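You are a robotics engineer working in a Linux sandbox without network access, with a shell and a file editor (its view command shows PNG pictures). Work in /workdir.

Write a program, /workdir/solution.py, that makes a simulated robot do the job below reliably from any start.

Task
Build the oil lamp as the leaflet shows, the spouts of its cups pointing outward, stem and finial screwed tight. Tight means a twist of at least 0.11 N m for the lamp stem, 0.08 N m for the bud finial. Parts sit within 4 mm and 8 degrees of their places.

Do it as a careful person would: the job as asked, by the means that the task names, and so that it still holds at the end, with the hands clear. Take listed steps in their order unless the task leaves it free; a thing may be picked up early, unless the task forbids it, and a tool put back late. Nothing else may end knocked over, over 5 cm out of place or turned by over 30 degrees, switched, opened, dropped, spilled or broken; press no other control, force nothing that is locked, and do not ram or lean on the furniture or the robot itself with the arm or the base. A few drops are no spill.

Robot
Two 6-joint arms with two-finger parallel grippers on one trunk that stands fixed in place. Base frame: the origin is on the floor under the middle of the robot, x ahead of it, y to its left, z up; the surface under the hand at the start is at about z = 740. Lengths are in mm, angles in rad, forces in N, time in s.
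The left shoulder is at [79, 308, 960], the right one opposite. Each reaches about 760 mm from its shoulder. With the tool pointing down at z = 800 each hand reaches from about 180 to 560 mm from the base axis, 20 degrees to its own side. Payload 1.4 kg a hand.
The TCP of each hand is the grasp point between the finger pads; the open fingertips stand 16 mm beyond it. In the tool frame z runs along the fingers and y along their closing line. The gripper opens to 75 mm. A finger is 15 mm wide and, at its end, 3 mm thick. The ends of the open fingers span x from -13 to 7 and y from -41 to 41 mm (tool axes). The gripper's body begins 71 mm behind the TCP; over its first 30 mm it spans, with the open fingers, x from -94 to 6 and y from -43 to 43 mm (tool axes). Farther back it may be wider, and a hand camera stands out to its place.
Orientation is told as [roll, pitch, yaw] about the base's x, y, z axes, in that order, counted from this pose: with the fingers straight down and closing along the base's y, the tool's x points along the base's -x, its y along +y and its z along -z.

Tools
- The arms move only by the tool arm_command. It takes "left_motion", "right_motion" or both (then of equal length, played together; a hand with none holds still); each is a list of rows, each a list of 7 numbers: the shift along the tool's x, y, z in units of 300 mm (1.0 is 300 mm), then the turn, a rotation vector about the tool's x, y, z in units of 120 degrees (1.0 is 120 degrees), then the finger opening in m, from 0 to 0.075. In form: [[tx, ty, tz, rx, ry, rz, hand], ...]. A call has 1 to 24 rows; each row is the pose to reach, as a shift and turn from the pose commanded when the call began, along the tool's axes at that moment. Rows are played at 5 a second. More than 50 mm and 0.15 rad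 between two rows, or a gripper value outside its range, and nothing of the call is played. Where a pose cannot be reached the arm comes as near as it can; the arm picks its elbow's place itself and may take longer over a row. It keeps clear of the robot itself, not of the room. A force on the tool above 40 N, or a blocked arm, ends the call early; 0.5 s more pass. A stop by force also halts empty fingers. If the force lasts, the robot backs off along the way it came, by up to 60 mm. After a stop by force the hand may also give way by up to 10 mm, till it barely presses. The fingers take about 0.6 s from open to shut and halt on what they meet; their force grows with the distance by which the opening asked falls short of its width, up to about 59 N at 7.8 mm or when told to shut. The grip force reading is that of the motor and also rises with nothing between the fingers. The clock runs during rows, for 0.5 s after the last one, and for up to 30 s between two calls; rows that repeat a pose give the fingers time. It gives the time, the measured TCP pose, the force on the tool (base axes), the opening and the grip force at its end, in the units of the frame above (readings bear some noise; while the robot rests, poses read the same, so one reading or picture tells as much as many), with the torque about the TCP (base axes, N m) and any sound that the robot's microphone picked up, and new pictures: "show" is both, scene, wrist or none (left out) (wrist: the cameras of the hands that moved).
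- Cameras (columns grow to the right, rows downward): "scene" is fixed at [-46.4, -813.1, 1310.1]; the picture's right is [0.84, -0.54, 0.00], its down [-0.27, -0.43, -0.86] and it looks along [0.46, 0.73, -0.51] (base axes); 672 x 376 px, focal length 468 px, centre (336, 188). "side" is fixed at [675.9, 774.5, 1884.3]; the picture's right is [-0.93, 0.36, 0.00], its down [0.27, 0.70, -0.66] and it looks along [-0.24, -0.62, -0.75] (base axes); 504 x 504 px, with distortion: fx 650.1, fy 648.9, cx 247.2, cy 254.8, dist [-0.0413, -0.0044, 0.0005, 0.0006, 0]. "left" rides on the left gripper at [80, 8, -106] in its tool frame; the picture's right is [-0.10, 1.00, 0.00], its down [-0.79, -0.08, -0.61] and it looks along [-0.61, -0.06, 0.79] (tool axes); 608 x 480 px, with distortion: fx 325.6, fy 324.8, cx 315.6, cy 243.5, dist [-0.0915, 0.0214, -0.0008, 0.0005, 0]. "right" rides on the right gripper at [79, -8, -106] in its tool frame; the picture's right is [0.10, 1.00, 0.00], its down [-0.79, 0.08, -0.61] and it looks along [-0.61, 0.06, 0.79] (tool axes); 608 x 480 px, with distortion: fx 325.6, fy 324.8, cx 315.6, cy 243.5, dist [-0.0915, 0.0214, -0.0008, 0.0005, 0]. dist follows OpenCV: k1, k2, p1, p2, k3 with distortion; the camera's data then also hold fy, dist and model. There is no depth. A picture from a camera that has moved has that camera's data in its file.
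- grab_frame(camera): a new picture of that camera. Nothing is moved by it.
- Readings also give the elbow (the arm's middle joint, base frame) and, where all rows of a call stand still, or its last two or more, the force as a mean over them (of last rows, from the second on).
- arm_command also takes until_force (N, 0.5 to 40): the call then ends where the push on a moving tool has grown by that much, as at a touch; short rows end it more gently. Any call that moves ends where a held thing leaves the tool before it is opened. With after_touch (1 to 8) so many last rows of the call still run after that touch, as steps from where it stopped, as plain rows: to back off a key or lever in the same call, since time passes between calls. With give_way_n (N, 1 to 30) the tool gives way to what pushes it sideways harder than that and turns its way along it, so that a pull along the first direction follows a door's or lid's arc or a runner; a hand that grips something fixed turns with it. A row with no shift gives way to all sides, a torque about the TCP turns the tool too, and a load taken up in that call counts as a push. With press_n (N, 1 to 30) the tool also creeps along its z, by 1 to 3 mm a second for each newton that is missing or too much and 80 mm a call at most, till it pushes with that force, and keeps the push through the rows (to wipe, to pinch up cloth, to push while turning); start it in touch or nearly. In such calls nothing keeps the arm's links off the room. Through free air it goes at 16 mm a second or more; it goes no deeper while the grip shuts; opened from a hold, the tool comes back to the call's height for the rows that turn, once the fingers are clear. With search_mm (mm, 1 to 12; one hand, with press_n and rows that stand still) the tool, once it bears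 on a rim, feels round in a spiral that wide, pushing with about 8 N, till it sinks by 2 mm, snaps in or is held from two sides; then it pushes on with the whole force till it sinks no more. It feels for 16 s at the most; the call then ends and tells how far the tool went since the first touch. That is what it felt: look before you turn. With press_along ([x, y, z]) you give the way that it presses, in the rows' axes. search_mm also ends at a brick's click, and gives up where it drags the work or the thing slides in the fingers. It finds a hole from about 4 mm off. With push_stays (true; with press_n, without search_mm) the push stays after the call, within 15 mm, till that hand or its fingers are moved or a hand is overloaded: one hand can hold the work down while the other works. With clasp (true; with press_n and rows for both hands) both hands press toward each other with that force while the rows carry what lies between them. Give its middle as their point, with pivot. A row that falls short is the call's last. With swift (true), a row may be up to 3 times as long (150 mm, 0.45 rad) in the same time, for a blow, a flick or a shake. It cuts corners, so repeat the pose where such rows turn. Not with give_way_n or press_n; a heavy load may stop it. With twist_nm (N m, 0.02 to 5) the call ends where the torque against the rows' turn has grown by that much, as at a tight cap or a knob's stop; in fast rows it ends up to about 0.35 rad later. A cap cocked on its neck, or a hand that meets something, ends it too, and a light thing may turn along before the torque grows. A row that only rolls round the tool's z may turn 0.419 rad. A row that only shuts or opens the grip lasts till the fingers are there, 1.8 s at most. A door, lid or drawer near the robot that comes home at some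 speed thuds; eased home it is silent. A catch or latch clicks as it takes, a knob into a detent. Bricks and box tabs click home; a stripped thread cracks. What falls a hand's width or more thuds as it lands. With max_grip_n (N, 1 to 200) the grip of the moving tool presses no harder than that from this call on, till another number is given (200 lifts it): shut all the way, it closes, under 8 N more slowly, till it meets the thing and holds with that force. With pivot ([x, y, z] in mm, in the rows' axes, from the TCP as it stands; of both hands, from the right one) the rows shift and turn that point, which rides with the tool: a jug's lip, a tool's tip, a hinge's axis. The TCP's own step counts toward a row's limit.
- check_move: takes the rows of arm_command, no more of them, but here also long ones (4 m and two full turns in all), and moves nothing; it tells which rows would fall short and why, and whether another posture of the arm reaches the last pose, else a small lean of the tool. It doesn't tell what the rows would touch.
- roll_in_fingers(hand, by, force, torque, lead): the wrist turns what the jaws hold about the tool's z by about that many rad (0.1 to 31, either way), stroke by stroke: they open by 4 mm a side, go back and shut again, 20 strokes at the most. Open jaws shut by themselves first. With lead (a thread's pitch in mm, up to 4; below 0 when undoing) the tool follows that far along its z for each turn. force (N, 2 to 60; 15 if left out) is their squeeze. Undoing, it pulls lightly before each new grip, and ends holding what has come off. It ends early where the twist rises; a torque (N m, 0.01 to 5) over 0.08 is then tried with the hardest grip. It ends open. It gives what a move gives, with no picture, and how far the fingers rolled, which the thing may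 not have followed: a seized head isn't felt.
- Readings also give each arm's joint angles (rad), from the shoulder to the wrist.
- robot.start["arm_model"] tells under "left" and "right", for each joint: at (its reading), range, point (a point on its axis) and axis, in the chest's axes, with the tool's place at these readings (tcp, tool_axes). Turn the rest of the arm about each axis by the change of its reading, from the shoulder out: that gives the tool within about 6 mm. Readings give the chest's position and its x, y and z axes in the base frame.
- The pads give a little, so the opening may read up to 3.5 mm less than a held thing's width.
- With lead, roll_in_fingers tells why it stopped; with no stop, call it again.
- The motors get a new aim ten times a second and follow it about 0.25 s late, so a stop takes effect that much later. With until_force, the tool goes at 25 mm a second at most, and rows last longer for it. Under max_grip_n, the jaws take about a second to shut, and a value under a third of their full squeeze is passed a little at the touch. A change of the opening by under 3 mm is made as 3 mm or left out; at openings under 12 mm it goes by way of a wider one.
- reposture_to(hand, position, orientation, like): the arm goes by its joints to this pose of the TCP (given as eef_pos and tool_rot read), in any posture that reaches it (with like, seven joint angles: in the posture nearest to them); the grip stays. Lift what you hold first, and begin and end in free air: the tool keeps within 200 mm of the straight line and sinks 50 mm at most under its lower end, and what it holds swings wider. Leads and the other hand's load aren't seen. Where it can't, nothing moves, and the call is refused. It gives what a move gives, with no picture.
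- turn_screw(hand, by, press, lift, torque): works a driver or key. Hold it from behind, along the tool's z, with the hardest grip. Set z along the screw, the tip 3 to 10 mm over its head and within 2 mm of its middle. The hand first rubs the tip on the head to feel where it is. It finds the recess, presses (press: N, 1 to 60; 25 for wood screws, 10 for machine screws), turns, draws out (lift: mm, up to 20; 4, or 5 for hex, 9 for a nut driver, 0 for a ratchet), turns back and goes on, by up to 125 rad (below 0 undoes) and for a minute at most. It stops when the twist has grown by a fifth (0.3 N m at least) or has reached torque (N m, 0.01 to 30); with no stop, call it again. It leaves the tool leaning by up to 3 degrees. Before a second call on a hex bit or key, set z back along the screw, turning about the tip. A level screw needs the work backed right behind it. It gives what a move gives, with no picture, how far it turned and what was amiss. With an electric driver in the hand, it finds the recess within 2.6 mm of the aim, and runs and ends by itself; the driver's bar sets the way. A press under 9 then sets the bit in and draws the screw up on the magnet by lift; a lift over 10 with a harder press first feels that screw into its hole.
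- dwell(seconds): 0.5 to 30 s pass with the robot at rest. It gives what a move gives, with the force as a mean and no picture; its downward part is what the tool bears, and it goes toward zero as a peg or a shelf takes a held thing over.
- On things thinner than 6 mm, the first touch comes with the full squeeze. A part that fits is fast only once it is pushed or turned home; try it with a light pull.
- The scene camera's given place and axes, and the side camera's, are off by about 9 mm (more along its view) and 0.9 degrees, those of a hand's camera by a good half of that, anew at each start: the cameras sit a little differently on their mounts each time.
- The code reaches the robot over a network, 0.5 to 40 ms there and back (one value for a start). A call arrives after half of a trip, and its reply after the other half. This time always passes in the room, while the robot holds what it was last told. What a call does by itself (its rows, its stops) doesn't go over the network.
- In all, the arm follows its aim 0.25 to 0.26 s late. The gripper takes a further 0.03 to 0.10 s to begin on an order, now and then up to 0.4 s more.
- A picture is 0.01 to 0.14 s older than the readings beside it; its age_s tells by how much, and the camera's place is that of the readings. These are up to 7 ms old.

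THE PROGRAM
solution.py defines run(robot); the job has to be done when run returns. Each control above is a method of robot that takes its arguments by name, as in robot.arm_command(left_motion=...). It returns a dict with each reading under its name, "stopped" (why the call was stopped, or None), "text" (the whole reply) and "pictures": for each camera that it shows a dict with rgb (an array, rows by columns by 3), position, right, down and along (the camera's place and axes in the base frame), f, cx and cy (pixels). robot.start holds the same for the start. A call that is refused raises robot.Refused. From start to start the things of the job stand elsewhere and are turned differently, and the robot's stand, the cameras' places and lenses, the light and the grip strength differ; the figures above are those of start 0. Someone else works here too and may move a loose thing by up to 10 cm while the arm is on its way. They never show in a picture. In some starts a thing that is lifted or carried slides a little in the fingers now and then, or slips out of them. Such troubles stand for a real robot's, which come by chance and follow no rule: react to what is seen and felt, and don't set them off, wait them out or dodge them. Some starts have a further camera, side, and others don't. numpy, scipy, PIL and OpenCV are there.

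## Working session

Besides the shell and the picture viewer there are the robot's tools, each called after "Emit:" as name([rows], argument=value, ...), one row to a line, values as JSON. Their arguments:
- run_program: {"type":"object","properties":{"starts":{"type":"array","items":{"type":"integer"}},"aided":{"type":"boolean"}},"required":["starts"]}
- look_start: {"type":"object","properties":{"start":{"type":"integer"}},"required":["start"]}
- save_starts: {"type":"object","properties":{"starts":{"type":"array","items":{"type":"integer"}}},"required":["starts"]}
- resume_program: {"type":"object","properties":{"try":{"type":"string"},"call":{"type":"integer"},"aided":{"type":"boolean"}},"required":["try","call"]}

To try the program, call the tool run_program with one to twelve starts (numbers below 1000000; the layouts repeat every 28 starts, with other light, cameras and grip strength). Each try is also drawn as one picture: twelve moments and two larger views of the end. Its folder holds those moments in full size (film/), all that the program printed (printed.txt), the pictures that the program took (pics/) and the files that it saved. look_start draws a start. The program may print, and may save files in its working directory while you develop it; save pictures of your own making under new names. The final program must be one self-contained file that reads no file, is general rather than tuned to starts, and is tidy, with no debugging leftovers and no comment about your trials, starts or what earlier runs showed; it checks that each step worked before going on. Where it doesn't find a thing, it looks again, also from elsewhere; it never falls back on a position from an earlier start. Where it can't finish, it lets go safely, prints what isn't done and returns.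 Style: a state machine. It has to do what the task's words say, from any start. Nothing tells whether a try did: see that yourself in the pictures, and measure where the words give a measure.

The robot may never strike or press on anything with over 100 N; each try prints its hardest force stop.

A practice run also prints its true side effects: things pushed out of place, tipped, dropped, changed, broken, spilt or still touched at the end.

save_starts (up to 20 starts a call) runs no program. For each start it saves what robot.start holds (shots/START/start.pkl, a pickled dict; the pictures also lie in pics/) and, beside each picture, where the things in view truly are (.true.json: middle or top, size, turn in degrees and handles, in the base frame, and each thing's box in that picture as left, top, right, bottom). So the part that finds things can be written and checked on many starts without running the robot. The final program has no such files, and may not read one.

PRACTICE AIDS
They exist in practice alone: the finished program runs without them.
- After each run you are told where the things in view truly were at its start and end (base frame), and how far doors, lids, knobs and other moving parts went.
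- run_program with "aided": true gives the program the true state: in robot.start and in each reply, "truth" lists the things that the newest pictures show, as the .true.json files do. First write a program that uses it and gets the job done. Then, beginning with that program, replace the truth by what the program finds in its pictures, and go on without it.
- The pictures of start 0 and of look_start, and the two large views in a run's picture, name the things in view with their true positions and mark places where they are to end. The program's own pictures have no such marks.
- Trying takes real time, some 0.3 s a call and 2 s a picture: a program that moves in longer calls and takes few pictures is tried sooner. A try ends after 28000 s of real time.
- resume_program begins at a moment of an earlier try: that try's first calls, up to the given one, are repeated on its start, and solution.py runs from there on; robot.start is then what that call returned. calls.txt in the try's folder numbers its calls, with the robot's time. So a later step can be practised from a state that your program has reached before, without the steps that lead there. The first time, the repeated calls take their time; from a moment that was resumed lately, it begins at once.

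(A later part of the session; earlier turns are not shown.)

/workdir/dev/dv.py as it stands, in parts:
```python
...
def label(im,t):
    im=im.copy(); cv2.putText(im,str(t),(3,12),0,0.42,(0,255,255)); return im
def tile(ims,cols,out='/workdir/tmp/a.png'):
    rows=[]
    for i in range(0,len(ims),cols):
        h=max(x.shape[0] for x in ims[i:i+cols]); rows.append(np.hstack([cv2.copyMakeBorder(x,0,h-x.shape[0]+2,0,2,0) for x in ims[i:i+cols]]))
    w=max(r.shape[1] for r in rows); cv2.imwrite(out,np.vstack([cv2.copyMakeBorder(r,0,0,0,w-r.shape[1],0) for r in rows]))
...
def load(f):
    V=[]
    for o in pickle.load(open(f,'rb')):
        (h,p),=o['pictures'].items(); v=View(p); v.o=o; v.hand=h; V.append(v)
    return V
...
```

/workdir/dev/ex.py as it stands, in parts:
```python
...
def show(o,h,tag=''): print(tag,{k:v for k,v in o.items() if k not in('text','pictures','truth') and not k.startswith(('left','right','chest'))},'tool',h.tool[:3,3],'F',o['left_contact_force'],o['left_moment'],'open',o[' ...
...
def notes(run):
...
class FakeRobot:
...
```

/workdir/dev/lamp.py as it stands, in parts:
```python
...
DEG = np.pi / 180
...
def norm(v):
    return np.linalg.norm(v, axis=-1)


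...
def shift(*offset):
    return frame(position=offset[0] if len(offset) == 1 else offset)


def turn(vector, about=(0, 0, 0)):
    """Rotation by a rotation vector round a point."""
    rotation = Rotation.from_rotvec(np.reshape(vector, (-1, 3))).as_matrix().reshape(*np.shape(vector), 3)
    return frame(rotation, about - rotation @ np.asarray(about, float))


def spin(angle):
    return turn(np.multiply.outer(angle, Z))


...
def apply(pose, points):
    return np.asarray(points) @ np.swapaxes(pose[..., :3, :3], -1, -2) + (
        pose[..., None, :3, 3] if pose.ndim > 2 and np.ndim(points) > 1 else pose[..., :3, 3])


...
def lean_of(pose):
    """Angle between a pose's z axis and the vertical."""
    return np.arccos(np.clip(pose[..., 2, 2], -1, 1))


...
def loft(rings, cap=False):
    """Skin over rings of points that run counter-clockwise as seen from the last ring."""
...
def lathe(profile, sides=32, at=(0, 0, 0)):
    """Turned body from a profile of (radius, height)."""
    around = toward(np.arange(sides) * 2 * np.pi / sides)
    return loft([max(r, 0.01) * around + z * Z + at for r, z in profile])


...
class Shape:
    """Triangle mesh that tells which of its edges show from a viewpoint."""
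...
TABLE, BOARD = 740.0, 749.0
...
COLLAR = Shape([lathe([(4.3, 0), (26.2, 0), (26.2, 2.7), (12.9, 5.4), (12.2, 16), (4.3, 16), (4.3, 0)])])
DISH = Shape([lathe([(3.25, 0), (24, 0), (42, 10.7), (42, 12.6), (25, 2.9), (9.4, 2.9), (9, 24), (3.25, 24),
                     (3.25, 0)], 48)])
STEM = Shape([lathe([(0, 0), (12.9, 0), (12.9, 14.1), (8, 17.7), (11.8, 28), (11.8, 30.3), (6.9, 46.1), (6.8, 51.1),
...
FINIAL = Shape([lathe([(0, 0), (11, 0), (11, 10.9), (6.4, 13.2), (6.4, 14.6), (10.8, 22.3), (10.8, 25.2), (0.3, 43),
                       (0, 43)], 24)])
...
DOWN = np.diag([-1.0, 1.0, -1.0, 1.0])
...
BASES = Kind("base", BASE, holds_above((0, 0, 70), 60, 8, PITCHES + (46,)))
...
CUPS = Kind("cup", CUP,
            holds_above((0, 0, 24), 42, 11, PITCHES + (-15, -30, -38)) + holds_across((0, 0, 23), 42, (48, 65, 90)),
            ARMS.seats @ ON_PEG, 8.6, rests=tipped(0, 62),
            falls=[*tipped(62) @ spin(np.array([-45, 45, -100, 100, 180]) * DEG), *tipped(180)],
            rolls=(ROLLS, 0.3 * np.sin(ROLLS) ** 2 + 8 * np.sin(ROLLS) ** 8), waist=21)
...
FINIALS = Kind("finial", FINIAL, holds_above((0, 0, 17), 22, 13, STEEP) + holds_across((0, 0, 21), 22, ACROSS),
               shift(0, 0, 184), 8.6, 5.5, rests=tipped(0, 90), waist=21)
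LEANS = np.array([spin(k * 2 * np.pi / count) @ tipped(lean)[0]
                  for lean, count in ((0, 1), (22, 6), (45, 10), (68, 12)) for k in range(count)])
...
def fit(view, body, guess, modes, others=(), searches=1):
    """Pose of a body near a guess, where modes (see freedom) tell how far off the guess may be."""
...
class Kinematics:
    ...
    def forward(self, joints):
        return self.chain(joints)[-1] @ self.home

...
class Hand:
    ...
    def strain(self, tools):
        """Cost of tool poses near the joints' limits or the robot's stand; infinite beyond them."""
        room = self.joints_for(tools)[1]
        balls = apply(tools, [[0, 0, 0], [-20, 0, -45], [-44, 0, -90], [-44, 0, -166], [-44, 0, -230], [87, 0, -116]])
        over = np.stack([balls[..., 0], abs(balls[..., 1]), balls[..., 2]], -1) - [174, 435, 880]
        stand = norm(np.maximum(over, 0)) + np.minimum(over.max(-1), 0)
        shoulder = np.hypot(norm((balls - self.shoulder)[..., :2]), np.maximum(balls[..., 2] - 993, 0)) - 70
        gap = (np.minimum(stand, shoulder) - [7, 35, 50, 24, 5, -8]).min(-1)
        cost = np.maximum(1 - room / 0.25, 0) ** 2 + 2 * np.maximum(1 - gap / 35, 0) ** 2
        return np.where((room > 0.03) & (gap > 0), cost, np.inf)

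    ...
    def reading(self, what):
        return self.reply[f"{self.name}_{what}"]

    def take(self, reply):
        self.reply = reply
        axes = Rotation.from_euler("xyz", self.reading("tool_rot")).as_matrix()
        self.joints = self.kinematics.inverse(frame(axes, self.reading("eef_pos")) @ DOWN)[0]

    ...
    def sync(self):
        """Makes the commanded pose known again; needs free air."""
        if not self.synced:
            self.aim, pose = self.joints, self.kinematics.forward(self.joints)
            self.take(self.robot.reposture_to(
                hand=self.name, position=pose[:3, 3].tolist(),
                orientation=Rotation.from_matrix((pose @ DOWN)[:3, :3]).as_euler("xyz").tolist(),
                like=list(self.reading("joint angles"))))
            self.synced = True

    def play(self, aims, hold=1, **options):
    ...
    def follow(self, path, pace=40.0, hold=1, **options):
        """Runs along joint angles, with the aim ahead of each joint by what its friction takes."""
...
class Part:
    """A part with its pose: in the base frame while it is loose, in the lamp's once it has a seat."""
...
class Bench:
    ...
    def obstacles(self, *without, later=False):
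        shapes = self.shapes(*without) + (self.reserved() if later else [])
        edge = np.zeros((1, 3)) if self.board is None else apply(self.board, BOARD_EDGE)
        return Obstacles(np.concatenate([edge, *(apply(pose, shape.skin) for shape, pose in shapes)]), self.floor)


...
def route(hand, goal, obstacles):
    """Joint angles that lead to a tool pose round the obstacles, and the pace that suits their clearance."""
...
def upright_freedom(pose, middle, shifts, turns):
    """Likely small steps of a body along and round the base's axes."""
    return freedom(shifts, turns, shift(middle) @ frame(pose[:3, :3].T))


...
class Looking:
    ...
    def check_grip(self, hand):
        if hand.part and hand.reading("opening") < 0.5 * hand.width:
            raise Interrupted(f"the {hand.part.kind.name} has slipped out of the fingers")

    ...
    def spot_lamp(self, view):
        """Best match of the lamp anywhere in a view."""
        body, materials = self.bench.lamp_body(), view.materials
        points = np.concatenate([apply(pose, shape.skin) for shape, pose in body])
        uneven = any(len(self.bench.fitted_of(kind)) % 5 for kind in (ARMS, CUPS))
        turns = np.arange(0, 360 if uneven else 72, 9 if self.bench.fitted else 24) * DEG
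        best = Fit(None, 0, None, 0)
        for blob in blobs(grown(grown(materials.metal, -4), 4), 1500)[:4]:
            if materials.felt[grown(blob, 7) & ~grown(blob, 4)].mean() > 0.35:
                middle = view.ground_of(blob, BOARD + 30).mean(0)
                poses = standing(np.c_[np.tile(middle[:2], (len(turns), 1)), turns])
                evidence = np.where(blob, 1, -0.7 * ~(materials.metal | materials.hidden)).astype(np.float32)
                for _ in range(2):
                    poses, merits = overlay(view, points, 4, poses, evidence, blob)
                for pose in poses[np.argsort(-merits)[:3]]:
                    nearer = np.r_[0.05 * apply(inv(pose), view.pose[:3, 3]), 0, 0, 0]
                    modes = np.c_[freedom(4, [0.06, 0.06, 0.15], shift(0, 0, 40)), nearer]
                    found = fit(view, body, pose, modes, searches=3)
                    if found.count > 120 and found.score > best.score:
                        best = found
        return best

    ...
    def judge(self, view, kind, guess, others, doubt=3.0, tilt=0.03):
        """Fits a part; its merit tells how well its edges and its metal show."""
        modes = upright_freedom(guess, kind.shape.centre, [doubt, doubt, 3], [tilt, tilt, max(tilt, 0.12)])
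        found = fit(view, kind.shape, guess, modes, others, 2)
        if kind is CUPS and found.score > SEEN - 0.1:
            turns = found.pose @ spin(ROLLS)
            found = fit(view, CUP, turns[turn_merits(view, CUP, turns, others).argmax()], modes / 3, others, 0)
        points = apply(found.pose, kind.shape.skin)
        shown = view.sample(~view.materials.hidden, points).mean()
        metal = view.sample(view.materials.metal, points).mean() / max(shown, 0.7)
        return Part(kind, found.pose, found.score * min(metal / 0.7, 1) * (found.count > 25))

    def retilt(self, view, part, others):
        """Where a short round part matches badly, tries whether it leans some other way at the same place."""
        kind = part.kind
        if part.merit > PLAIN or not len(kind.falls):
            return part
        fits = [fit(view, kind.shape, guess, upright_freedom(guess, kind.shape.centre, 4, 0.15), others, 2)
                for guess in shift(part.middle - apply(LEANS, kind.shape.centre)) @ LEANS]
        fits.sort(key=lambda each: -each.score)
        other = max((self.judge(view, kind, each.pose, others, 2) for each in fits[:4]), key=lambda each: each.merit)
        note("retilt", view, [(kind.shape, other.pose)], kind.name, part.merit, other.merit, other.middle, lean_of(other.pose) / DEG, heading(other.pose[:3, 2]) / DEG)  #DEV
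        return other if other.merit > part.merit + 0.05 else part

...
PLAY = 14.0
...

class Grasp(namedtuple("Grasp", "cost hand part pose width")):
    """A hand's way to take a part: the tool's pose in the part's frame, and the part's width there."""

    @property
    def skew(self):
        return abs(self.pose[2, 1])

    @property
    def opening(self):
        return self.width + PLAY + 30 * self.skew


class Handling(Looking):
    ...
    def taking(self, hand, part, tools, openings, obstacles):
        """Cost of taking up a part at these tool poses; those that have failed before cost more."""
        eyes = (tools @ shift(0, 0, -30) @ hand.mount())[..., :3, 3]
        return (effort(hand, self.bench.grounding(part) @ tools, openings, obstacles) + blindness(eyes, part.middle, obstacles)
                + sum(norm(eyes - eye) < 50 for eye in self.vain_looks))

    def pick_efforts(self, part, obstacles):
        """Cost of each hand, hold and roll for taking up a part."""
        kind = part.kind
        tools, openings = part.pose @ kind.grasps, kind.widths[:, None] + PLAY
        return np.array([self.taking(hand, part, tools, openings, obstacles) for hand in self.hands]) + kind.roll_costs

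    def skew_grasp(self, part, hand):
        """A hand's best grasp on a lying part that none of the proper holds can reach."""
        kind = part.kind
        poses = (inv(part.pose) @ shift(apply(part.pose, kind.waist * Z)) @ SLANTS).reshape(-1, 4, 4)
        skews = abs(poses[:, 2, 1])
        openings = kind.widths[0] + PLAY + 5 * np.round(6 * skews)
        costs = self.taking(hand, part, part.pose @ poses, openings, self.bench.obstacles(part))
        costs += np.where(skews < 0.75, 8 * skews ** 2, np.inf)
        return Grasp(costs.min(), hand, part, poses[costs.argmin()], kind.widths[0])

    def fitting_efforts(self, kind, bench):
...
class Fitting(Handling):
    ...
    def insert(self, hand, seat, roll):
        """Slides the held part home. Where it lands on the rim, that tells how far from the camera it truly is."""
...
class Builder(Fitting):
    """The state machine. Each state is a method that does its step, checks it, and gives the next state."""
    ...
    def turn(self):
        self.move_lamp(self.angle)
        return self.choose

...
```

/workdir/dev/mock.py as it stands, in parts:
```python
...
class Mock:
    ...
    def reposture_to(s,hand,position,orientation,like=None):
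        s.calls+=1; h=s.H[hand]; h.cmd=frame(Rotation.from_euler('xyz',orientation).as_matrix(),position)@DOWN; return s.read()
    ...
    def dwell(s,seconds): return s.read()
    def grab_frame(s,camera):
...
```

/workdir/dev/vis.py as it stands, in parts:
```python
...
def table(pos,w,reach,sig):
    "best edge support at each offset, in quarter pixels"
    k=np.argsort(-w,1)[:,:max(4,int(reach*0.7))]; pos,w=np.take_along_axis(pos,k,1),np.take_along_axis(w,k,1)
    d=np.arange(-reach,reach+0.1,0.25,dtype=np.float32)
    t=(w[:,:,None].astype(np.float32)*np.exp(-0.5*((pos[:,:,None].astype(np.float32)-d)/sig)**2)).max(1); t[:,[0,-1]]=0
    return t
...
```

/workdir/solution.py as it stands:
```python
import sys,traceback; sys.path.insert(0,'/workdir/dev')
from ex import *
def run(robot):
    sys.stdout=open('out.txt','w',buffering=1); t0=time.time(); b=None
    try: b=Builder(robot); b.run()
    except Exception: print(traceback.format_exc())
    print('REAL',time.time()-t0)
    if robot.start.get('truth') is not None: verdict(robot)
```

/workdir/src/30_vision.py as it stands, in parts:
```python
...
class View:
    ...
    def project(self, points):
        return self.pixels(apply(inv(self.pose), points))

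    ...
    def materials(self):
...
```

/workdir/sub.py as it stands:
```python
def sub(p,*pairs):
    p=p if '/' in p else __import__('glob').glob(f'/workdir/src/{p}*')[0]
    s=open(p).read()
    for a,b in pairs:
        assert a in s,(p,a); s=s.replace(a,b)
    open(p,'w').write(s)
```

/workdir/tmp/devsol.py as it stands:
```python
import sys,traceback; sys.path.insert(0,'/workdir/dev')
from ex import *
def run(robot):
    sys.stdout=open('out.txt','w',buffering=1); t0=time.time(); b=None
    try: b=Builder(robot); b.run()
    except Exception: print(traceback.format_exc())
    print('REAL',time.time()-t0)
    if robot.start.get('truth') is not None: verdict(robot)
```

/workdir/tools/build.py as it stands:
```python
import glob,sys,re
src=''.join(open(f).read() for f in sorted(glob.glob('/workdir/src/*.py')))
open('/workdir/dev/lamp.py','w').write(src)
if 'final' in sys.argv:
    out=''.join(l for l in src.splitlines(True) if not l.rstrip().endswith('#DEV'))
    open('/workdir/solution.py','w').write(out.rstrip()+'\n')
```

View /workdir/tmp/a.png

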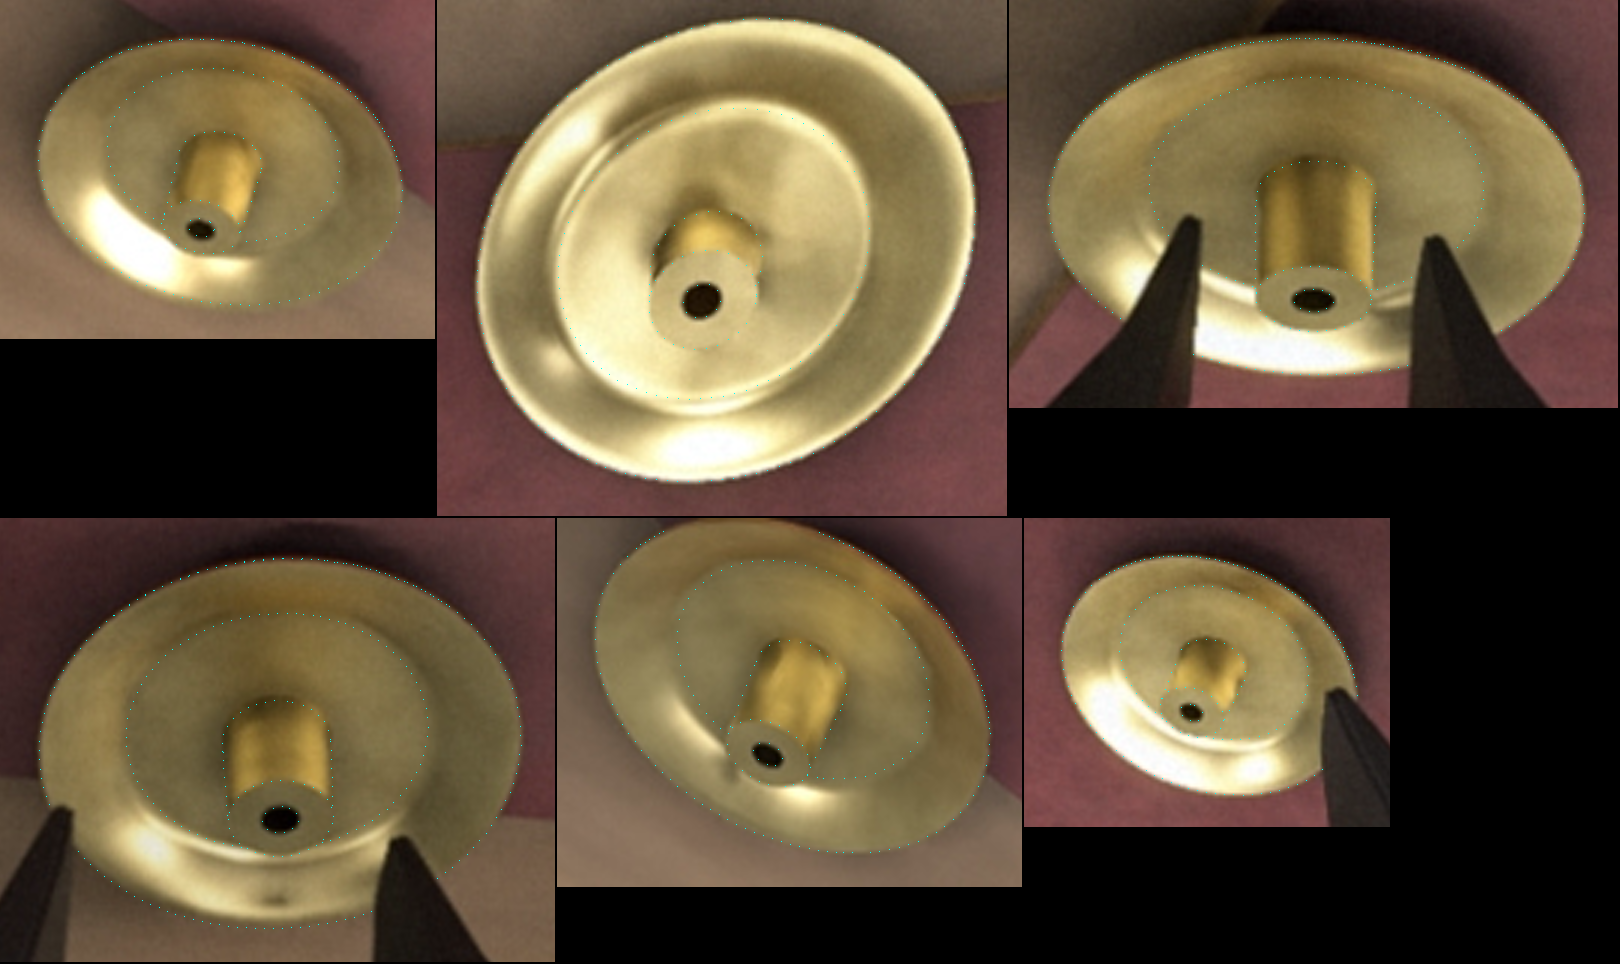

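```bash
cd /workdir && cat src/70_fitting.py; sed -n 150,175p src/55_looking.py
```

```text
# ---------------------------------------------------------------------------------------------
# Fitting a held part to the lamp
# ---------------------------------------------------------------------------------------------

AIMS = np.r_[np.zeros((3, 3)), 1.3 * toward(np.array([0, 180, 90, 270]) * DEG)]
FAINT = 0.27
STROKE = 170 * DEG
TIGHT = 0.35


class Fitting(Handling):
    """Lines a held part up with its seat by sight and lowers it; turns the lamp and its screws."""

    def see_fitted(self, views, part, others=(), doubts=(1,)):
        """Measures a part on the lamp; gives the best fit, and its pose in the frame of its seat."""
        kind, bench = part.kind, self.bench
        seat, others = bench.seat_pose(kind, part.seat), [*bench.lamp_shapes(part), *others]
        guess = seat @ shift(0, 0, np.clip((inv(seat) @ bench.pose_of(part))[2, 3], 0, kind.thread))
        modes = freedom([0.6, 0.6, 1.2 if kind.round else 0.7], [0.015, 0.025, 0.03])
        found = max((fit(view, kind.shape, guess, modes * doubt, others, 2) for view in views for doubt in doubts),
                    key=lambda each: each.score * min(each.count, 80))
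        note("fitted", views[0], [(kind.shape, found.pose)], kind.name, part.seat, found.score, found.count, step_of(inv(seat) @ found.pose))  #DEV
        if found.score > FAINT:
            part.pose = inv(bench.lamp.pose) @ found.pose
        return found, inv(seat) @ found.pose

    def see_seat(self, view, seat, doubt=2.0):
        hand = view.hand
        self.see_lamp(view, doubt)
        arm = self.bench.bearer(hand.part.kind, seat)
        if arm:
            self.see_fitted([view], arm, [(CUP, view.tool @ hand.held)])

    def sight(self, hand, seat):
        """Looks at lamp and held part, and gives the part's pose in the seat's frame."""
        view, kind = hand.look(), hand.part.kind
        self.see_seat(view, seat)
        modes = freedom([0.6, 0.3, 0.6], [0.01, 0.02, 0.015], inv(hand.held) @ shift(0, 0, 8))
        found = fit(view, kind.shape, view.tool @ hand.held, modes, self.bench.lamp_shapes())
        pose = found.pose
        if found.score < 0.75 * hand.match:
            self.see_held(view)
            pose = view.tool @ hand.held
        local = inv(self.bench.seat_pose(kind, seat)) @ pose
        note("sight", view, [(kind.shape, pose)] + self.bench.lamp_shapes(), self.lamp_score, found.score, step_of(local), hand.reading("contact_force"))  #DEV
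        return local

    def over(self, hand, seat, height, roll=0.0):
        """Tool pose that has the held part so high over its seat."""
        return self.bench.seat_pose(hand.part.kind, seat) @ shift(0, 0, height) @ spin(roll) @ inv(hand.held)

    def best_seat(self, hand):
        """The free seat to which the held part is brought most easily: (cost, seat, roll)."""
        kind, obstacles = hand.part.kind, self.bench.obstacles()
        rolls, choices = ROLLS if kind.round else np.zeros(1), []
        for seat in self.bench.free_seats(kind):
            tools = self.over(hand, seat, 0, rolls)
            costs = effort(hand, tools, hand.width + PLAY, obstacles, HEADROOM - 8)
            costs += 0.2 * hand.joints_for(tools)[0][:, 5] ** 2
            choices.append((costs.min(), seat, rolls[costs.argmin()]))
        return min(choices)

    def line_up(self, hand, seat, aim):
        """Turns the wrist joints till a turn of the shoulder alone would lead the tip to a point of the seat's mouth.

        Gives the shoulder's turn that takes the tip 3 mm into the mouth, or None if it is beside the mouth and too low.
        """
        kind = hand.part.kind
        hand.relax()
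        for _ in range(5):
            local = self.sight(hand, seat)
            tool, joints, place = hand.tool, hand.joints, self.bench.seat_pose(kind, seat)
            tip, mouth = apply(place @ local, kind.tip), apply(place, kind.tip + aim + kind.depth * Z)
            slides, turns = np.split(hand.kinematics.jacobian(joints + hand.deviation(joints)), 2)
            turns = tool[:3, :3] @ turns
            slides = tool[:3, :3] @ slides + np.cross(turns.T, tip - tool[:3, 3]).T
            twist = 0 if kind.round else -heading(local[:3, 0])
            wrist = np.linalg.solve(np.r_[slides, turns[2:]][:, [1, 3, 4, 5]], np.r_[mouth - tip, twist])[1:]
            miss, low = norm(slides[:2, 3:5] @ wrist[:2]), tip[2] < mouth[2] + 1
            note("  miss", None, [], (slides[:, 3:5] @ wrist[:2])[:2], twist / DEG, tip[2] - mouth[2])  #DEV
            if low and miss > 3.5:
                return None
            if low or miss < 0.5 and abs(twist) < 1 * DEG:
                break
            hand.creep(np.r_[0, 0, 0, wrist])
        return -max(tip[2] - mouth[2] + 3, 1) / slides[2, 1]

    def lower(self, hand, drop):
        """Brings the hovering part down by a turn of the shoulder alone."""
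        aims, start = np.tile(hand.aim, (4, 1)), hand.bearing(hand.joints)[1] + hand.lags[int(drop > 0), 1]
        aims[:, 1] = start + np.linspace(0, drop + 0.003 * np.sign(drop), 4)
        hand.play(aims)

    def push(self, hand, seat, roll):
        """Pushes the held part toward its seat as long as it sinks, and gives its pose in the seat's frame."""
        kind = hand.part.kind
        for beyond in (4, 10, 18):
            hand.line(self.over(hand, seat, kind.thread - beyond, roll), 3, touching=True)
            self.check_grip(hand)
            local = self.sight(hand, seat)
            short = kind.tip_offset(local)[2]
            regripped = 1.5 < short < kind.depth - 6 and self.grip_higher(hand, seat)
            if not regripped and not kind.home < short < kind.depth - 3.5 or norm(kind.tip_offset(local)[:2]) > 6:
                break
        return local

    def grip_higher(self, hand, seat):
        """Shifts the grip on an arm that is in its slot, if the fingertips would meet the hub before it is home."""
        tips = apply(inv(self.bench.lamp.pose) @ self.over(hand, seat, 0), finger_shape(hand.width).points)
        dip = (HUB_TOP - tips[norm(tips[:, :2]) < 31, 2]).max(initial=0)
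        if dip > 0.5:
            pose = hand.tool @ hand.held
            hand.relax()
            hand.grip(hand.width + 8)
            hand.line(shift(0, 0, dip + 2.5) @ hand.tool, 3, touching=True)
            hand.grip(0)
            hand.held = inv(hand.tool) @ pose
        return dip > 0.5

    def insert(self, hand, seat, roll):
        """Slides the held part home. Where it lands on the rim, that tells how far from the camera it truly is."""
        kind, drift, hover = hand.part.kind, np.zeros(3), 9
        self.travel(hand, self.over(hand, seat, kind.depth + 24, roll), hold=2)
        view = hand.look()
        self.see_held(view)
        self.see_seat(view, seat, 5)
        for aim in AIMS:
            hand.line(self.over(hand, seat, kind.depth + hover, roll), 5)
            drop = self.line_up(hand, seat, aim - drift)
            if drop is None:
                hand.line(shift(0, 0, 18) @ hand.tool, 4, touching=True)
                hover += 4
                continue
            self.lower(hand, drop)
            local = self.push(hand, seat, roll)
            landing = kind.tip_offset(local)
            if landing[2] < kind.home and norm(landing[:2]) < 5:
                return hand.line(self.over(hand, seat, min(landing[2], kind.thread), roll), 3, touching=True)
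            pose = self.bench.seat_pose(kind, seat) @ local
            if abs(landing[2] - kind.depth) < 4.5:
                ray = unit(apply(pose, kind.tip) - (hand.tool @ hand.mount())[:3, 3])
                pose = shift(ray * np.clip(0.8 * (kind.depth - landing[2]) / min(ray[2], -0.3), -3, 3)) @ pose
                drift = np.clip(drift + 0.5 * (landing - aim), -2, 2) * [1, 1, 0]
            hand.held = inv(hand.tool) @ pose
            hand.line(shift(0, 0, kind.depth + 14 - landing[2]) @ hand.tool, 4, touching=True)
        raise Interrupted(f"the {kind.name} does not go into its seat")

    def sits(self, part, views):
        """Whether the views, as far as they show a fitted part, have it in its seat, and a cup's spout pointing outward."""
        found, local = self.see_fitted(views, part)
        if found.score < SEEN:
            found, local = self.see_fitted(views, part, doubts=(1, 3))
        if found.count < 40:
            return True
        if part.kind is CUPS:
            turns, others = found.pose @ spin(np.arange(4) * np.pi / 2), self.bench.lamp_shapes(part)
            merits = sum(turn_merits(view, CUP, turns, others) for view in views)
            note("spout", None, [], merits - merits[0])  #DEV
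            if merits.max() > merits[0] + 10:
                return False
        return found.score > FAINT and norm(local[:3, 3]) < 4 + part.kind.thread and lean_of(local) < 7 * DEG

    def leave(self, hand, part):
        """Lets go of a seated part and looks that it has stayed."""
        self.let_go(hand)
        view = hand.look()
        self.see_lamp(view, 4)
        if not self.sits(part, [view]):
            raise Interrupted(f"the {part.kind.name} may not sit in its place")

    def unseat(self, view, part):
        """Takes a part that is off its seat for a loose one again."""
        pose = self.bench.pose_of(part)
        self.bench.fitted.remove(part)
        found = self.judge(view, part.kind, pose @ shift(0, 0, 4), self.bench.lamp_shapes(), 4, 0.15)
        note("unseated", view, [(part.kind.shape, found.pose)], found.merit, step_of(inv(pose) @ found.pose))  #DEV
        if found.merit > SEEN:
            self.enlist(found)
        raise Interrupted(f"the {part.kind.name} does not sit in its place")

    # Moving the lamp, and screwing

    def lamp_moves(self, angle, offset=np.zeros(3)):
        """Small displacements that add up to a turn about the lamp's axis and a shift."""
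        parts = np.linspace(0, 1, int(max(abs(angle) / 0.1, norm(offset) / 12)) + 2)[:, None]
        return shift(parts * offset) @ turn(parts * angle * Z, self.bench.lamp.pose[:3, 3])

    def best_stroke(self, handles, moves):
        """The grasp on one of these parts that follows the moves best, and which part of them it can follow."""
        bench, choices = self.bench, []
        for part in handles:
            tools = moves[:, None, None] @ bench.pose_of(part) @ part.kind.grasps
            obstacles, openings = bench.obstacles(part), part.kind.widths[:, None] + PLAY
            for hand in self.hands:
                reach = np.cumprod(hand.strain(tools) < 0.4, 0)[1:].mean(0)
                costs = effort(hand, tools[0], openings, obstacles) + (lean_of(tools[0] @ DOWN) / (25 * DEG)) ** 2
                costs += np.where(reach > 0, 3 / np.maximum(reach, 0.01), np.inf) + 0.3 * (hand in self.away)
                best = np.unravel_index(costs.argmin(), costs.shape)
                choices.append((Grasp(costs[best], hand, part, part.kind.grasps[best], part.kind.widths[best[0]]), reach[best]))
        grasp, reach = min(choices, key=lambda choice: choice[0].cost)
        note("stroke", None, [], grasp.part.kind.name, grasp.hand.name, grasp.cost, lean_of(self.tool_for(grasp) @ DOWN) / DEG, reach)  #DEV
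        if not np.isfinite(grasp.cost):
            raise Interrupted(f"no hand can turn the {grasp.part.kind.name}")
        self.see_lamp(self.approach(grasp), 5)
        self.close_on(grasp)
        return grasp, reach

    def sweep(self, hand, tools, **options):
        """Leads a hand through tool poses, of which it stands at the first."""
        joints, room = hand.joints_for(tools[1:])
        if room[:len(room) // 2 + 1].min() < -0.005:
            raise OutOfReach("out of reach")
        hand.follow(joints[np.minimum.accumulate(room) > -0.005], **options)

    def move_lamp(self, angle):
        """Turns the lamp on its foot and draws it toward its site. By the stem it turns clockwise only."""
        bench = self.bench
        handles = (bench.fitted_of(STEMS) or bench.fitted_of(ARMS)).values()
        offset = (bench.site - bench.lamp.pose[:3, 3]) * [1, 1, 0]
        offset = unit(offset) * (min(norm(offset), 15) if handles else norm(offset) + 20)
        angle += np.sign(angle) * 6 * DEG
        grasp, reach = self.best_stroke(handles or [bench.lamp], self.lamp_moves(angle, offset))
        hand, before, tool = grasp.hand, bench.lamp.pose, grasp.hand.tool
        try:
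            self.sweep(hand, self.lamp_moves(reach * angle, reach * offset) @ self.tool_for(grasp))
            note("swept", None, [], hand.reading("moment"), hand.reading("contact_force"))  #DEV
            hand.relax()
        finally:
            bench.lamp.pose = standing(place_of(hand.tool @ inv(tool) @ before))
        self.let_go(hand)
        self.see_lamp(hand.look(), 5, (0, -12, 12))
        note("turned", None, [], reach * angle / DEG, reach * offset, heading((inv(before) @ bench.lamp.pose)[:3, 0]) / DEG, bench.lamp.pose[:3, 3] - before[:3, 3])  #DEV

    def twist(self, hand, tools):
        """One stroke of screwing; tells whether the thread resists with several times the twist that is asked."""
        try:
            self.sweep(hand, tools, twist_nm=TIGHT - 0.1)
        except Resisted as stop:
            note("resisted", None, [], str(stop), hand.reading("moment"))  #DEV
            self.sweep(hand, self.lamp_moves(-0.16) @ hand.tool, hold=2)
        return hand.reading("moment")[2] > TIGHT

    def screw(self, part):
        """Turns a seated part clockwise, stroke by stroke, till it resists or the whole lamp turns along."""
        grasp, reach = self.best_stroke([part], self.lamp_moves(-STROKE))
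        hand, bench = grasp.hand, self.bench
        start = shift(-bench.pose_of(part)[:3, 3]) @ self.tool_for(grasp)

        def stroke(height):
            return self.lamp_moves(-reach * STROKE) @ shift(bench.pose_of(part)[:3, 3] + height * Z) @ start

        for _ in range(int((part.kind.thread + 4) * 2 * np.pi / (reach * STROKE))):
            before, resists = bench.lamp.pose, self.twist(hand, stroke(-2))
            moment, force = hand.reading("moment"), hand.reading("contact_force")  #DEV
            hand.relax()
            hand.grip(grasp.width + 2 * PLAY)
            view = hand.look()
            self.see_lamp(view, 5, range(-36, 36, 12) if resists else (0, -12))
            height = self.see_fitted([view], part)[1][2, 3]
            turned = abs(wrap(heading((inv(before) @ bench.lamp.pose)[:3, 0]), SLOTS[1])) > 8 * DEG
            note("screwed", None, [], height, step_of(inv(before) @ bench.lamp.pose), moment, force)  #DEV
            part.tight = (resists or turned) and height < 2
            if part.tight:
                return self.let_go(hand)
            hand.sync()
            self.sweep(hand, stroke(1)[::-1])
            self.shut(grasp)
        raise Interrupted(f"the {part.kind.name} does not get tight")
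            raise Interrupted("the lamp is not where it was")
        lamp.pose = found.pose

    def see_fingers(self, view):
        """Measures the camera's seat by the fingers, which stand still in its pictures."""
        hand = view.hand
        if not hand.part and sum(who is hand for who, _, _ in self.fingers) < 3:
            (shape, tool), view.blockers = view.blockers[0], []
            found = fit(view, shape, tool, freedom([5, 5, 7], 0.6 * DEG, hand.mount()), searches=2)
            note("fingers", None, [], hand.name, found.score, step_of(inv(hand.given_mount) @ inv(found.pose) @ view.pose))  #DEV
            if found.score > 0.55:
                self.fingers.append((hand, inv(view.pose) @ found.pose, whitening(found.information, freedom(0.3, 0.2 * DEG))))
                self.places = calibrate(self.hands, self.sightings, self.fingers, self.places)
            hand.locate(view)

    def overlook(self, hand, target, ranges=(330, 380, 430)):
        """A view of a place from well above it, if the hand has one."""
        tools = self.outlooks(hand, target, ranges, (-60, -30, 0, 30, 60), (0, 12, 24, 36), 930)
        return self.look_from(hand, tools[np.argmin(hand.strain(tools) + lean_of(tools @ DOWN))]) if len(tools) else None

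    def find_lamp(self, hand=None):
        """Looks from ever wider round the front of the robot till the lamp shows; gives the hand that saw it."""
        spots = [(450, -60), (450, 60), (400, -330), (400, 330), (600, -200), (600, 200), (250, -560), (250, 560)]
        for x, y in ([self.bench.lamp.pose[:2, 3]] if self.bench.lamp else []) + spots:
            view = self.overlook(hand or self.hands[int(y < 0)], (x, y, BOARD))
            if not view:
```

```bash
cd /workdir && python - <<'E'
from sub import sub
sub('25',("""DISH = Shape([lathe([(3.25, 0), (24, 0), (42, 10.7), (42, 12.6), (25, 2.9), (9.4, 2.9), (9, 24), (3.25, 24),
                     (3.25, 0)], 48)])""","""DISH = Shape([lathe([(3.1, 0), (24, 0), (42.1, 12.8), (27, 4), (9.7, 2.9), (8.9, 24), (3.1, 24), (3.1, 0)], 48)])"""))
sub('40',("""        shoulder = np.hypot(norm((balls - self.shoulder)[..., :2]), np.maximum(balls[..., 2] - 993, 0)) - 70
        gap = (np.minimum(stand, shoulder) - [7, 35, 50, 24, 5, -8]).min(-1)
""","""        shoulder = np.hypot(norm((balls - self.shoulder)[..., :2]), np.maximum(balls[..., 2] - 993, 0)) - 70
        other_arm = norm((balls - self.shoulder * [1, -1, 1])[..., :2]) - 110
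        gap = (np.min([stand, shoulder, other_arm], 0) - [7, 35, 50, 24, 5, -8]).min(-1)
"""),
('''        """Makes the commanded pose known again; needs free air."""
        if not self.synced:
            self.aim, pose = self.joints, self.kinematics.forward(self.joints)
            self.take(self.robot.reposture_to(
                hand=self.name, position=pose[:3, 3].tolist(),
                orientation=Rotation.from_matrix((pose @ DOWN)[:3, :3]).as_euler("xyz").tolist(),
                like=list(self.reading("joint angles"))))
            self.synced = True
''','''        """Makes the commanded pose known again, which needs free air. Till then the measured pose stands for it."""
        if not self.synced:
            self.aim, pose = self.joints, self.kinematics.forward(self.joints)
            with contextlib.suppress(self.robot.Refused):
                self.take(self.robot.reposture_to(
                    hand=self.name, position=pose[:3, 3].tolist(),
                    orientation=Rotation.from_matrix((pose @ DOWN)[:3, :3]).as_euler("xyz").tolist(),
                    like=list(self.reading("joint angles"))))
                self.synced = True
'''))
sub('55',("""        hand.sync()
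        hand.follow(*route(hand, tool, self.bench.obstacles()), hold=hold)
        self.check_grip(hand)
""","""        for _ in range(2):
            hand.sync()
            hand.follow(*route(hand, tool, self.bench.obstacles()), hold=hold)
            if hand.synced:
                break
        self.check_grip(hand)
"""),
('''        """Fits a part; its merit tells how well its edges and its metal show."""''','''        """Fits a part; its merit tells how well its edges and its metal show, and that it stays above the table."""'''),
("""        return Part(kind, found.pose, found.score * min(metal / 0.7, 1) * (found.count > 25))
""","""        above = np.interp(points[:, 2].min(), [TABLE - 22, TABLE - 10], [0, 1])
        return Part(kind, found.pose, found.score * min(metal / 0.7, 1) * above * (found.count > 25))
"""),
("""                for guess in shift(part.middle - apply(LEANS, kind.shape.centre)) @ LEANS]
""","""                for guess in shift(part.middle - apply(leans, kind.shape.centre)) @ leans]
"""),
("""        fits = [fit(view, kind.shape, guess, upright_freedom(guess, kind.shape.centre, 4, 0.15), others, 2)
""","""        leans = LEANS[lean_of(LEANS) < (70 if kind is CUPS else 30) * DEG]
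        fits = [fit(view, kind.shape, guess, upright_freedom(guess, kind.shape.centre, 4, 0.15), others, 2)
"""))
sub('60',('''class Grasp(namedtuple("Grasp", "cost hand part pose width")):
    """A hand's way to take a part: the tool's pose in the part's frame, and the part's width there."""

    @property
    def skew(self):
        return abs(self.pose[2, 1])

''','''class Grasp(namedtuple("Grasp", "cost hand part pose width skew", defaults=[0])):
    """A hand's way to take a part: the tool's pose in the part's frame, the part's width there, and how askew it is."""

'''),
('''        """A hand's best grasp on a lying part that none of the proper holds can reach."""
''','''        """A hand's best grasp on a lying part that no proper hold can reach: across it, or by its ends if it is short."""
'''),
("""        skews = abs(poses[:, 2, 1])
        openings = kind.widths[0] + PLAY + 5 * np.round(6 * skews)
        costs = self.taking(hand, part, part.pose @ poses, openings, self.bench.obstacles(part))
        costs += np.where(skews < 0.75, 8 * skews ** 2, np.inf)
        return Grasp(costs.min(), hand, part, poses[costs.argmin()], kind.widths[0])
""","""        endwise = (abs(poses[:, 2, 1]) > 0.97) & (kind is FINIALS)
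        skews = np.where(endwise, norm(poses[:, :2, 1]), abs(poses[:, 2, 1]))
        widths = np.where(endwise, np.ptp(kind.shape.points[:, 2]), kind.widths[0])
        costs = self.taking(hand, part, part.pose @ poses, widths + PLAY + 5 * np.round(6 * skews), self.bench.obstacles(part))
        costs += np.where(skews < 0.75, 8 * skews ** 2 + endwise * (3 + 20 * skews ** 2), np.inf)
        best = costs.argmin()
        return Grasp(costs[best], hand, part, poses[best], widths[best], skews[best])
"""))
E
python tools/build.py; cat > tmp/t.py <<'E'
import sys,pickle; sys.path.insert(0,'dev')
from ex import *
np.set_printoptions(precision=2,suppress=True,linewidth=200)
r=FakeRobot(pickle.load(open('shots/10/start.pkl','rb'))); r.Refused=ValueError
w=Builder(r); b=w.bench
w.hands[1].errors[:6]=np.array([-0.0, 0.72, 0.42, 4.43, -1.29, -2.65])*DEG
w.hands[0].errors[:6]=np.array([3.08, -1.11, 0.38, -2.45, 2.38, 1.13])*DEG
for h in w.hands: h.calibrated=True
V=notes('043_start94'); v=V[291](); M=v.d['items'][0][1]
b.board=shift(458.09,-65.02,749)@spin(-2.83*DEG)
half=230
edge = np.linspace([0, -half, 0], [0, half, 0], 12)
sheet = loft([np.r_[edge[::-1], edge + 2 * X] + z * Z for z in np.linspace(0, 360, 10)])
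b.leaflet=(Shape([sheet],brass=False),shift(709.23,34.41,740)@turn(np.array([-0.45,24,2.13])*DEG))
print([ (n,M[:3,3]) for n,M in V[293]().d['items']][:2])
b.lamp=Part(BASES,V[293]().d['items'][0][1])
for dx in (0,8,16):
  for yaw in (0,20,40,60,90,120,150):
    p=Part(FINIALS,shift(dx,0,0)@turn(yaw*DEG*Z,apply(M,FINIAL.centre))@M); b.loose=[p]
    print(dx,yaw,round(w.pick_efforts(p,b.obstacles(p)).min(),1),[(round(g.cost,1),g.width,round(g.skew,2),round(lean_of(p.pose@g.pose@DOWN)/DEG)) for g in (w.skew_grasp(p,h) for h in w.hands)])
E
python tmp/t.py | sed 's/np.float64//g'
```

```text
[('BASE', array([379.73, -10.82, 751.35])), ('ARM', array([369.05, -27.69, 829.33]))]
0 0 inf [((inf), (43.0), (0.03), 43), ((5.8), (43.0), (0.23), 43)]
0 20 inf [((inf), (22.0), (0.93), 43), ((4.6), (43.0), (0.12), 43)]
0 40 inf [((inf), (22.0), (0.75), 43), ((5.4), (43.0), (0.2), 43)]
0 60 inf [((inf), (22.0), (0.48), 43), ((5.0), (22.0), (0.69), 43)]
0 90 inf [((inf), (22.0), (0.03), 43), ((1.6), (22.0), (0.23), 43)]
0 120 inf [((inf), (22.0), (0.52), 43), ((1.2), (22.0), (0.03), 43)]
0 150 inf [((inf), (22.0), (0.88), 43), ((3.4), (22.0), (0.52), 43)]
8 0 inf [((inf), (43.0), (0.03), 43), ((inf), (43.0), (0.03), 43)]
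8 20 inf [((inf), (22.0), (0.93), 43), ((inf), (22.0), (0.93), 43)]
8 40 inf [((inf), (22.0), (0.75), 43), ((inf), (22.0), (0.75), 43)]
8 60 inf [((inf), (22.0), (0.48), 43), ((inf), (22.0), (0.48), 43)]
8 90 inf [((inf), (22.0), (0.03), 43), ((inf), (22.0), (0.03), 43)]
8 120 inf [((inf), (22.0), (0.52), 43), ((inf), (22.0), (0.52), 43)]
8 150 inf [((inf), (22.0), (0.88), 43), ((inf), (22.0), (0.88), 43)]
16 0 inf [((inf), (43.0), (0.03), 43), ((inf), (43.0), (0.03), 43)]
16 20 inf [((inf), (22.0), (0.93), 43), ((inf), (22.0), (0.93), 43)]
16 40 inf [((inf), (22.0), (0.75), 43), ((inf), (22.0), (0.75), 43)]
16 60 inf [((inf), (22.0), (0.48), 43), ((inf), (22.0), (0.48), 43)]
16 90 inf [((inf), (22.0), (0.03), 43), ((inf), (22.0), (0.03), 43)]
16 120 inf [((inf), (22.0), (0.52), 43), ((inf), (22.0), (0.52), 43)]
16 150 inf [((inf), (22.0), (0.88), 43), ((inf), (22.0), (0.88), 43)]
```

```bash
cd /workdir && cat > solution.py <<'E'
def run(robot):
    for k in range(16):
        robot.dwell(seconds=5 if k<6 else 30)
        r=robot.grab_frame(camera='scene')
        print(r.get('time'),[(t['middle'] if 'middle' in t else t) for t in r['truth'] if 'finial' in t['name']])
E
```

```text
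(no output)
```

Emit:
run_program(starts=[10], aided=true)

```text
start 10: the program ran to its end; ended at 339 s after 32 calls; force stops 0; side effects: none; picture: runs/045_start10/film.png
truly, at the start (base frame, mm): lamp arm middle [504.0, 284.0, 780.0], turned 0.0 degrees; oil cup middle [313.0, -19.0, 762.0], turned -145.0 degrees; lamp arm middle [504.0, 242.0, 780.0], turned 0.0 degrees; oil cup middle [322.0, -148.0, 762.0], turned -23.0 degrees; lamp arm middle [504.0, 200.0, 780.0], turned 0.0 degrees; oil cup middle [432.0, -166.0, 762.0], turned -129.0 degrees; lamp arm middle [504.0, 158.0, 780.0], turned 0.0 degrees; oil cup middle [641.0, -137.0, 753.0], turned -152.0 degrees; lamp arm middle [504.0, 116.0, 780.0], turned 0.0 degrees; oil cup middle [359.0, -331.0, 762.0], turned 126.0 degrees; locking collar middle [329.0, 92.0, 757.0], turned -2.0 degrees; top dish middle [581.0, -300.0, 761.0], turned -97.0 degrees; lamp stem middle [424.0, 215.0, 761.0], turned 82.0 degrees; bud finial middle [623.0, -33.0, 760.0], turned 94.0 degrees; oil lamp base middle [475.0, -50.0, 805.0], turned -90.0 degrees; red felt board middle [465.0, -50.0, 762.0], turned -90.0 degrees
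truly, at the end (base frame, mm): lamp arm middle [504.0, 284.0, 780.0], turned 0.0 degrees; oil cup middle [313.0, -19.0, 762.0], turned -145.0 degrees; lamp arm middle [504.0, 242.0, 780.0], turned 0.0 degrees; oil cup middle [322.0, -148.0, 762.0], turned -23.0 degrees; lamp arm middle [504.0, 200.0, 780.0], turned 0.0 degrees; oil cup middle [432.0, -166.0, 762.0], turned -129.0 degrees; lamp arm middle [504.0, 158.0, 780.0], turned 0.0 degrees; oil cup middle [641.0, -137.0, 753.0], turned -152.0 degrees; lamp arm middle [504.0, 116.0, 780.0], turned 0.0 degrees; oil cup middle [359.0, -331.0, 762.0], turned 126.0 degrees; locking collar middle [329.0, 92.0, 757.0], turned -2.0 degrees; top dish middle [581.0, -300.0, 761.0], turned -97.0 degrees; lamp stem middle [424.0, 215.0, 761.0], turned 82.0 degrees; bud finial middle [623.0, -33.0, 760.0], turned 94.0 degrees; oil lamp base middle [475.0, -50.0, 805.0], turned -90.0 degrees; red felt board middle [465.0, -50.0, 762.0], turned -90.0 degrees
None [{'name': 'bud finial', 'centre': [623.0, -33.0, 760.0], 'size': [22.0, 22.0, 43.0], 'yaw': 94.0, 'tilt': 90, 'foot_top_z': [749.0, 772.0]}]
None [{'name': 'bud finial', 'centre': [623.0, -33.0, 760.0], 'size': [22.0, 22.0, 43.0], 'yaw': 94.0, 'tilt': 90, 'foot_top_z': [749.0, 772.0]}]
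None [{'name': 'bud finial', 'centre': [623.0, -33.0, 760.0], 'size': [22.0, 22.0, 43.0], 'yaw': 94.0, 'tilt': 90, 'foot_top_z': [749.0, 772.0]}]
None [{'name': 'bud finial', 'centre': [623.0, -33.0, 760.0], 'size': [22.0, 22.0, 43.0], 'yaw': 94.0, 'tilt': 90, 'foot_top_z': [749.0, 772.0]}]
None [{'name': 'bud finial', 'centre': [623.0, -33.0, 760.0], 'size': [22.0, 22.0, 43.0], 'yaw': 94.0, 'tilt': 90, 'foot_top_z': [749.0, 772.0]}]
None [{'name': 'bud finial', 'centre': [623.0, -33.0, 760.0], 'size': [22.0, 22.0, 43.0], 'yaw': 94.0, 'tilt': 90, 'foot_top_z': [749.0, 772.0]}]
None [{'name': 'bud finial', 'centre': [623.0, -33.0, 760.0], 'size': [22.0, 22.0, 43.0], 'yaw': 94.0, 'tilt': 90, 'foot_top_z': [749.0, 772.0]}]
None [{'name': 'bud finial', 'centre': [623.0, -33.0, 760.0], 'size': [22.0, 22.0, 43.0], 'yaw': 94.0, 'tilt': 90, 'foot_top_z': [749.0, 772.0]}]
None [{'name': 'bud finial', 'centre': [623.0, -33.0, 760.0], 'size': [22.0, 22.0, 43.0], 'yaw': 94.0, 'tilt': 90, 'foot_top_z': [749.0, 772.0]}]
None [{'name': 'bud finial', 'centre': [623.0, -33.0, 760.0], 'size': [22.0, 22.0, 43.0], 'yaw': 94.0, 'tilt': 90, 'foot_top_z': [749.0, 772.0]}]
None [{'name': 'bud finial', 'centre': [623.0, -33.0, 760.0], 'size': [22.0, 22.0, 43.0], 'yaw': 94.0, 'tilt': 90, 'foot_top_z': [749.0, 772.0]}]
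None [{'name': 'bud finial', 'centre': [623.0, -33.0, 760.0], 'size': [22.0, 22.0, 43.0], 'yaw': 94.0, 'tilt': 90, 'foot_top_z': [749.0, 772.0]}]
None [{'name': 'bud finial', 'centre': [623.0, -33.0, 760.0], 'size': [22.0, 22.0, 43.0], 'yaw': 94.0, 'tilt': 90, 'foot_top_z': [749.0, 772.0]}]
None [{'name': 'bud finial', 'centre': [623.0, -33.0, 760.0], 'size': [22.0, 22.0, 43.0], 'yaw': 94.0, 'tilt': 90, 'foot_top_z': [749.0, 772.0]}]
None [{'name': 'bud finial', 'centre': [623.0, -33.0, 760.0], 'size': [22.0, 22.0, 43.0], 'yaw': 94.0, 'tilt': 90, 'foot_top_z': [749.0, 772.0]}]
None [{'name': 'bud finial', 'centre': [623.0, -33.0, 760.0], 'size': [22.0, 22.0, 43.0], 'yaw': 94.0, 'tilt': 90, 'foot_top_z': [749.0, 772.0]}]
```

```bash
cd /workdir && cp tmp/devsol.py solution.py && cat > tmp/t.py <<'E'
import sys,pickle; sys.path.insert(0,'dev')
from ex import *
V=notes('043_start94'); A=V[24]().d['items'][0][1]; B=V[291]().d['items'][0][1]; last=None; ims=[]
for i in range(24,284):
    v=V[i]()
    if last is not None and np.allclose(v.joints,last): continue
    last=v.joints
    c=(apply(A,FINIAL.centre)+apply(B,FINIAL.centre))/2
    s=apply(inv(v.pose),c)
    if s[2]<50: continue
    u=v.project(c[None])[0]
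    if 30<u[0]<578 and 20<u[1]<330 and not v.materials.hidden[int(u[1]),int(u[0])]:
        r=int(70*325/s[2]); im=cv2.getRectSubPix(v.rgb[:,:,::-1].copy(),(2*r,2*r),tuple(map(float,u)))
        ims.append(label(cv2.resize(im,(140,140)),f"{i} {v.d['tag']}"))
print(len(ims)); tile(ims[::max(1,len(ims)//50)],10)
E
python tmp/t.py; grep -n "plan \|stroke\|turned" runs/043_start94/out.txt | cut -c1-120
```

```text
44
145:43s stroke base right 3.30 0.00 1.00
151:44s turned 0.00 [-114.83   64.7     0.  ] 0.27 [-104.35   55.05    4.25]
154:44s plan arm [505.11 141.03 778.28] left True 0.00 0.51 0.00 0.18 0.00
211:45s plan arm [502.83  99.3  778.29] left True 0.00 0.72 0.00 0.19 0.00
246:47s plan arm [512.38 266.45 777.62] left True 0.00 1.02 0.00 0.19 0.00
291:49s plan arm [508.51 183.22 777.09] left True 0.00 2.10 0.00 0.25 0.00
337:52s plan arm [510.73 225.07 777.07] left True 0.00 2.89 0.00 0.44 0.00
382:56s plan collar [ 526.21 -198.86  754.64] right True 0.00 0.00 0.00 0.00 0.00
408:60s plan stem [381.48 228.79 759.44] right False 0.00 2.02 0.00 0.02 0.00
431:69s plan stem [ 427.52 -339.58  792.43] right True 0.00 0.02 0.00 0.02 0.00
451:72s stroke stem right 3.00 0.32 1.00
486:82s plan cup [ 368.27 -262.4   762.36] right True 0.00 0.03 0.00 0.00 0.00
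525:85s plan cup [ 338.24 -346.61  761.75] right True 0.00 0.16 0.00 0.00 0.00
560:87s plan cup [ 419.66 -179.1   762.88] right True 0.00 0.16 0.00 0.00 0.00
608:90s plan cup [ 310.11 -155.17  763.94] left True 0.00 1.80 0.01 0.00 0.00
661:94s plan cup [ 626.13 -158.75  753.13] right True -36.00 2.47 0.01 0.21 0.00
663:94s stroke stem left 3.04 1.00 1.00
669:96s turned -42.00 [11.05  0.44 -0.  ] -36.52 [16.75  2.58  0.45]
672:97s plan cup [ 626.13 -158.75  753.13] right True 0.00 1.50 0.01 0.03 0.00
730:103s plan dish [ 562.57 -321.74  759.02] right True 0.00 0.33 0.00 0.33 0.00
752:107s plan finial [615.67 -55.88 758.68] right False 0.00 4.73 5.74 0.45 0.26
778:113s plan finial [675.05 -48.71 750.29] left True 0.00 inf inf 0.46 0.00
801:119s plan finial [676.58 -52.19 751.03] left True 0.00 inf inf 0.46 0.00
827:124s plan finial [676.48 -53.16 750.91] left True 0.00 inf inf 0.45 0.00
853:131s plan finial [676.9  -52.6  750.99] left True 0.00 inf inf 0.46 0.00
877:136s plan finial [676.45 -52.8  750.87] left True 0.00 inf inf 0.46 0.00
901:142s plan finial [677.42 -51.95 750.35] left True 0.00 inf inf 0.46 0.00
```

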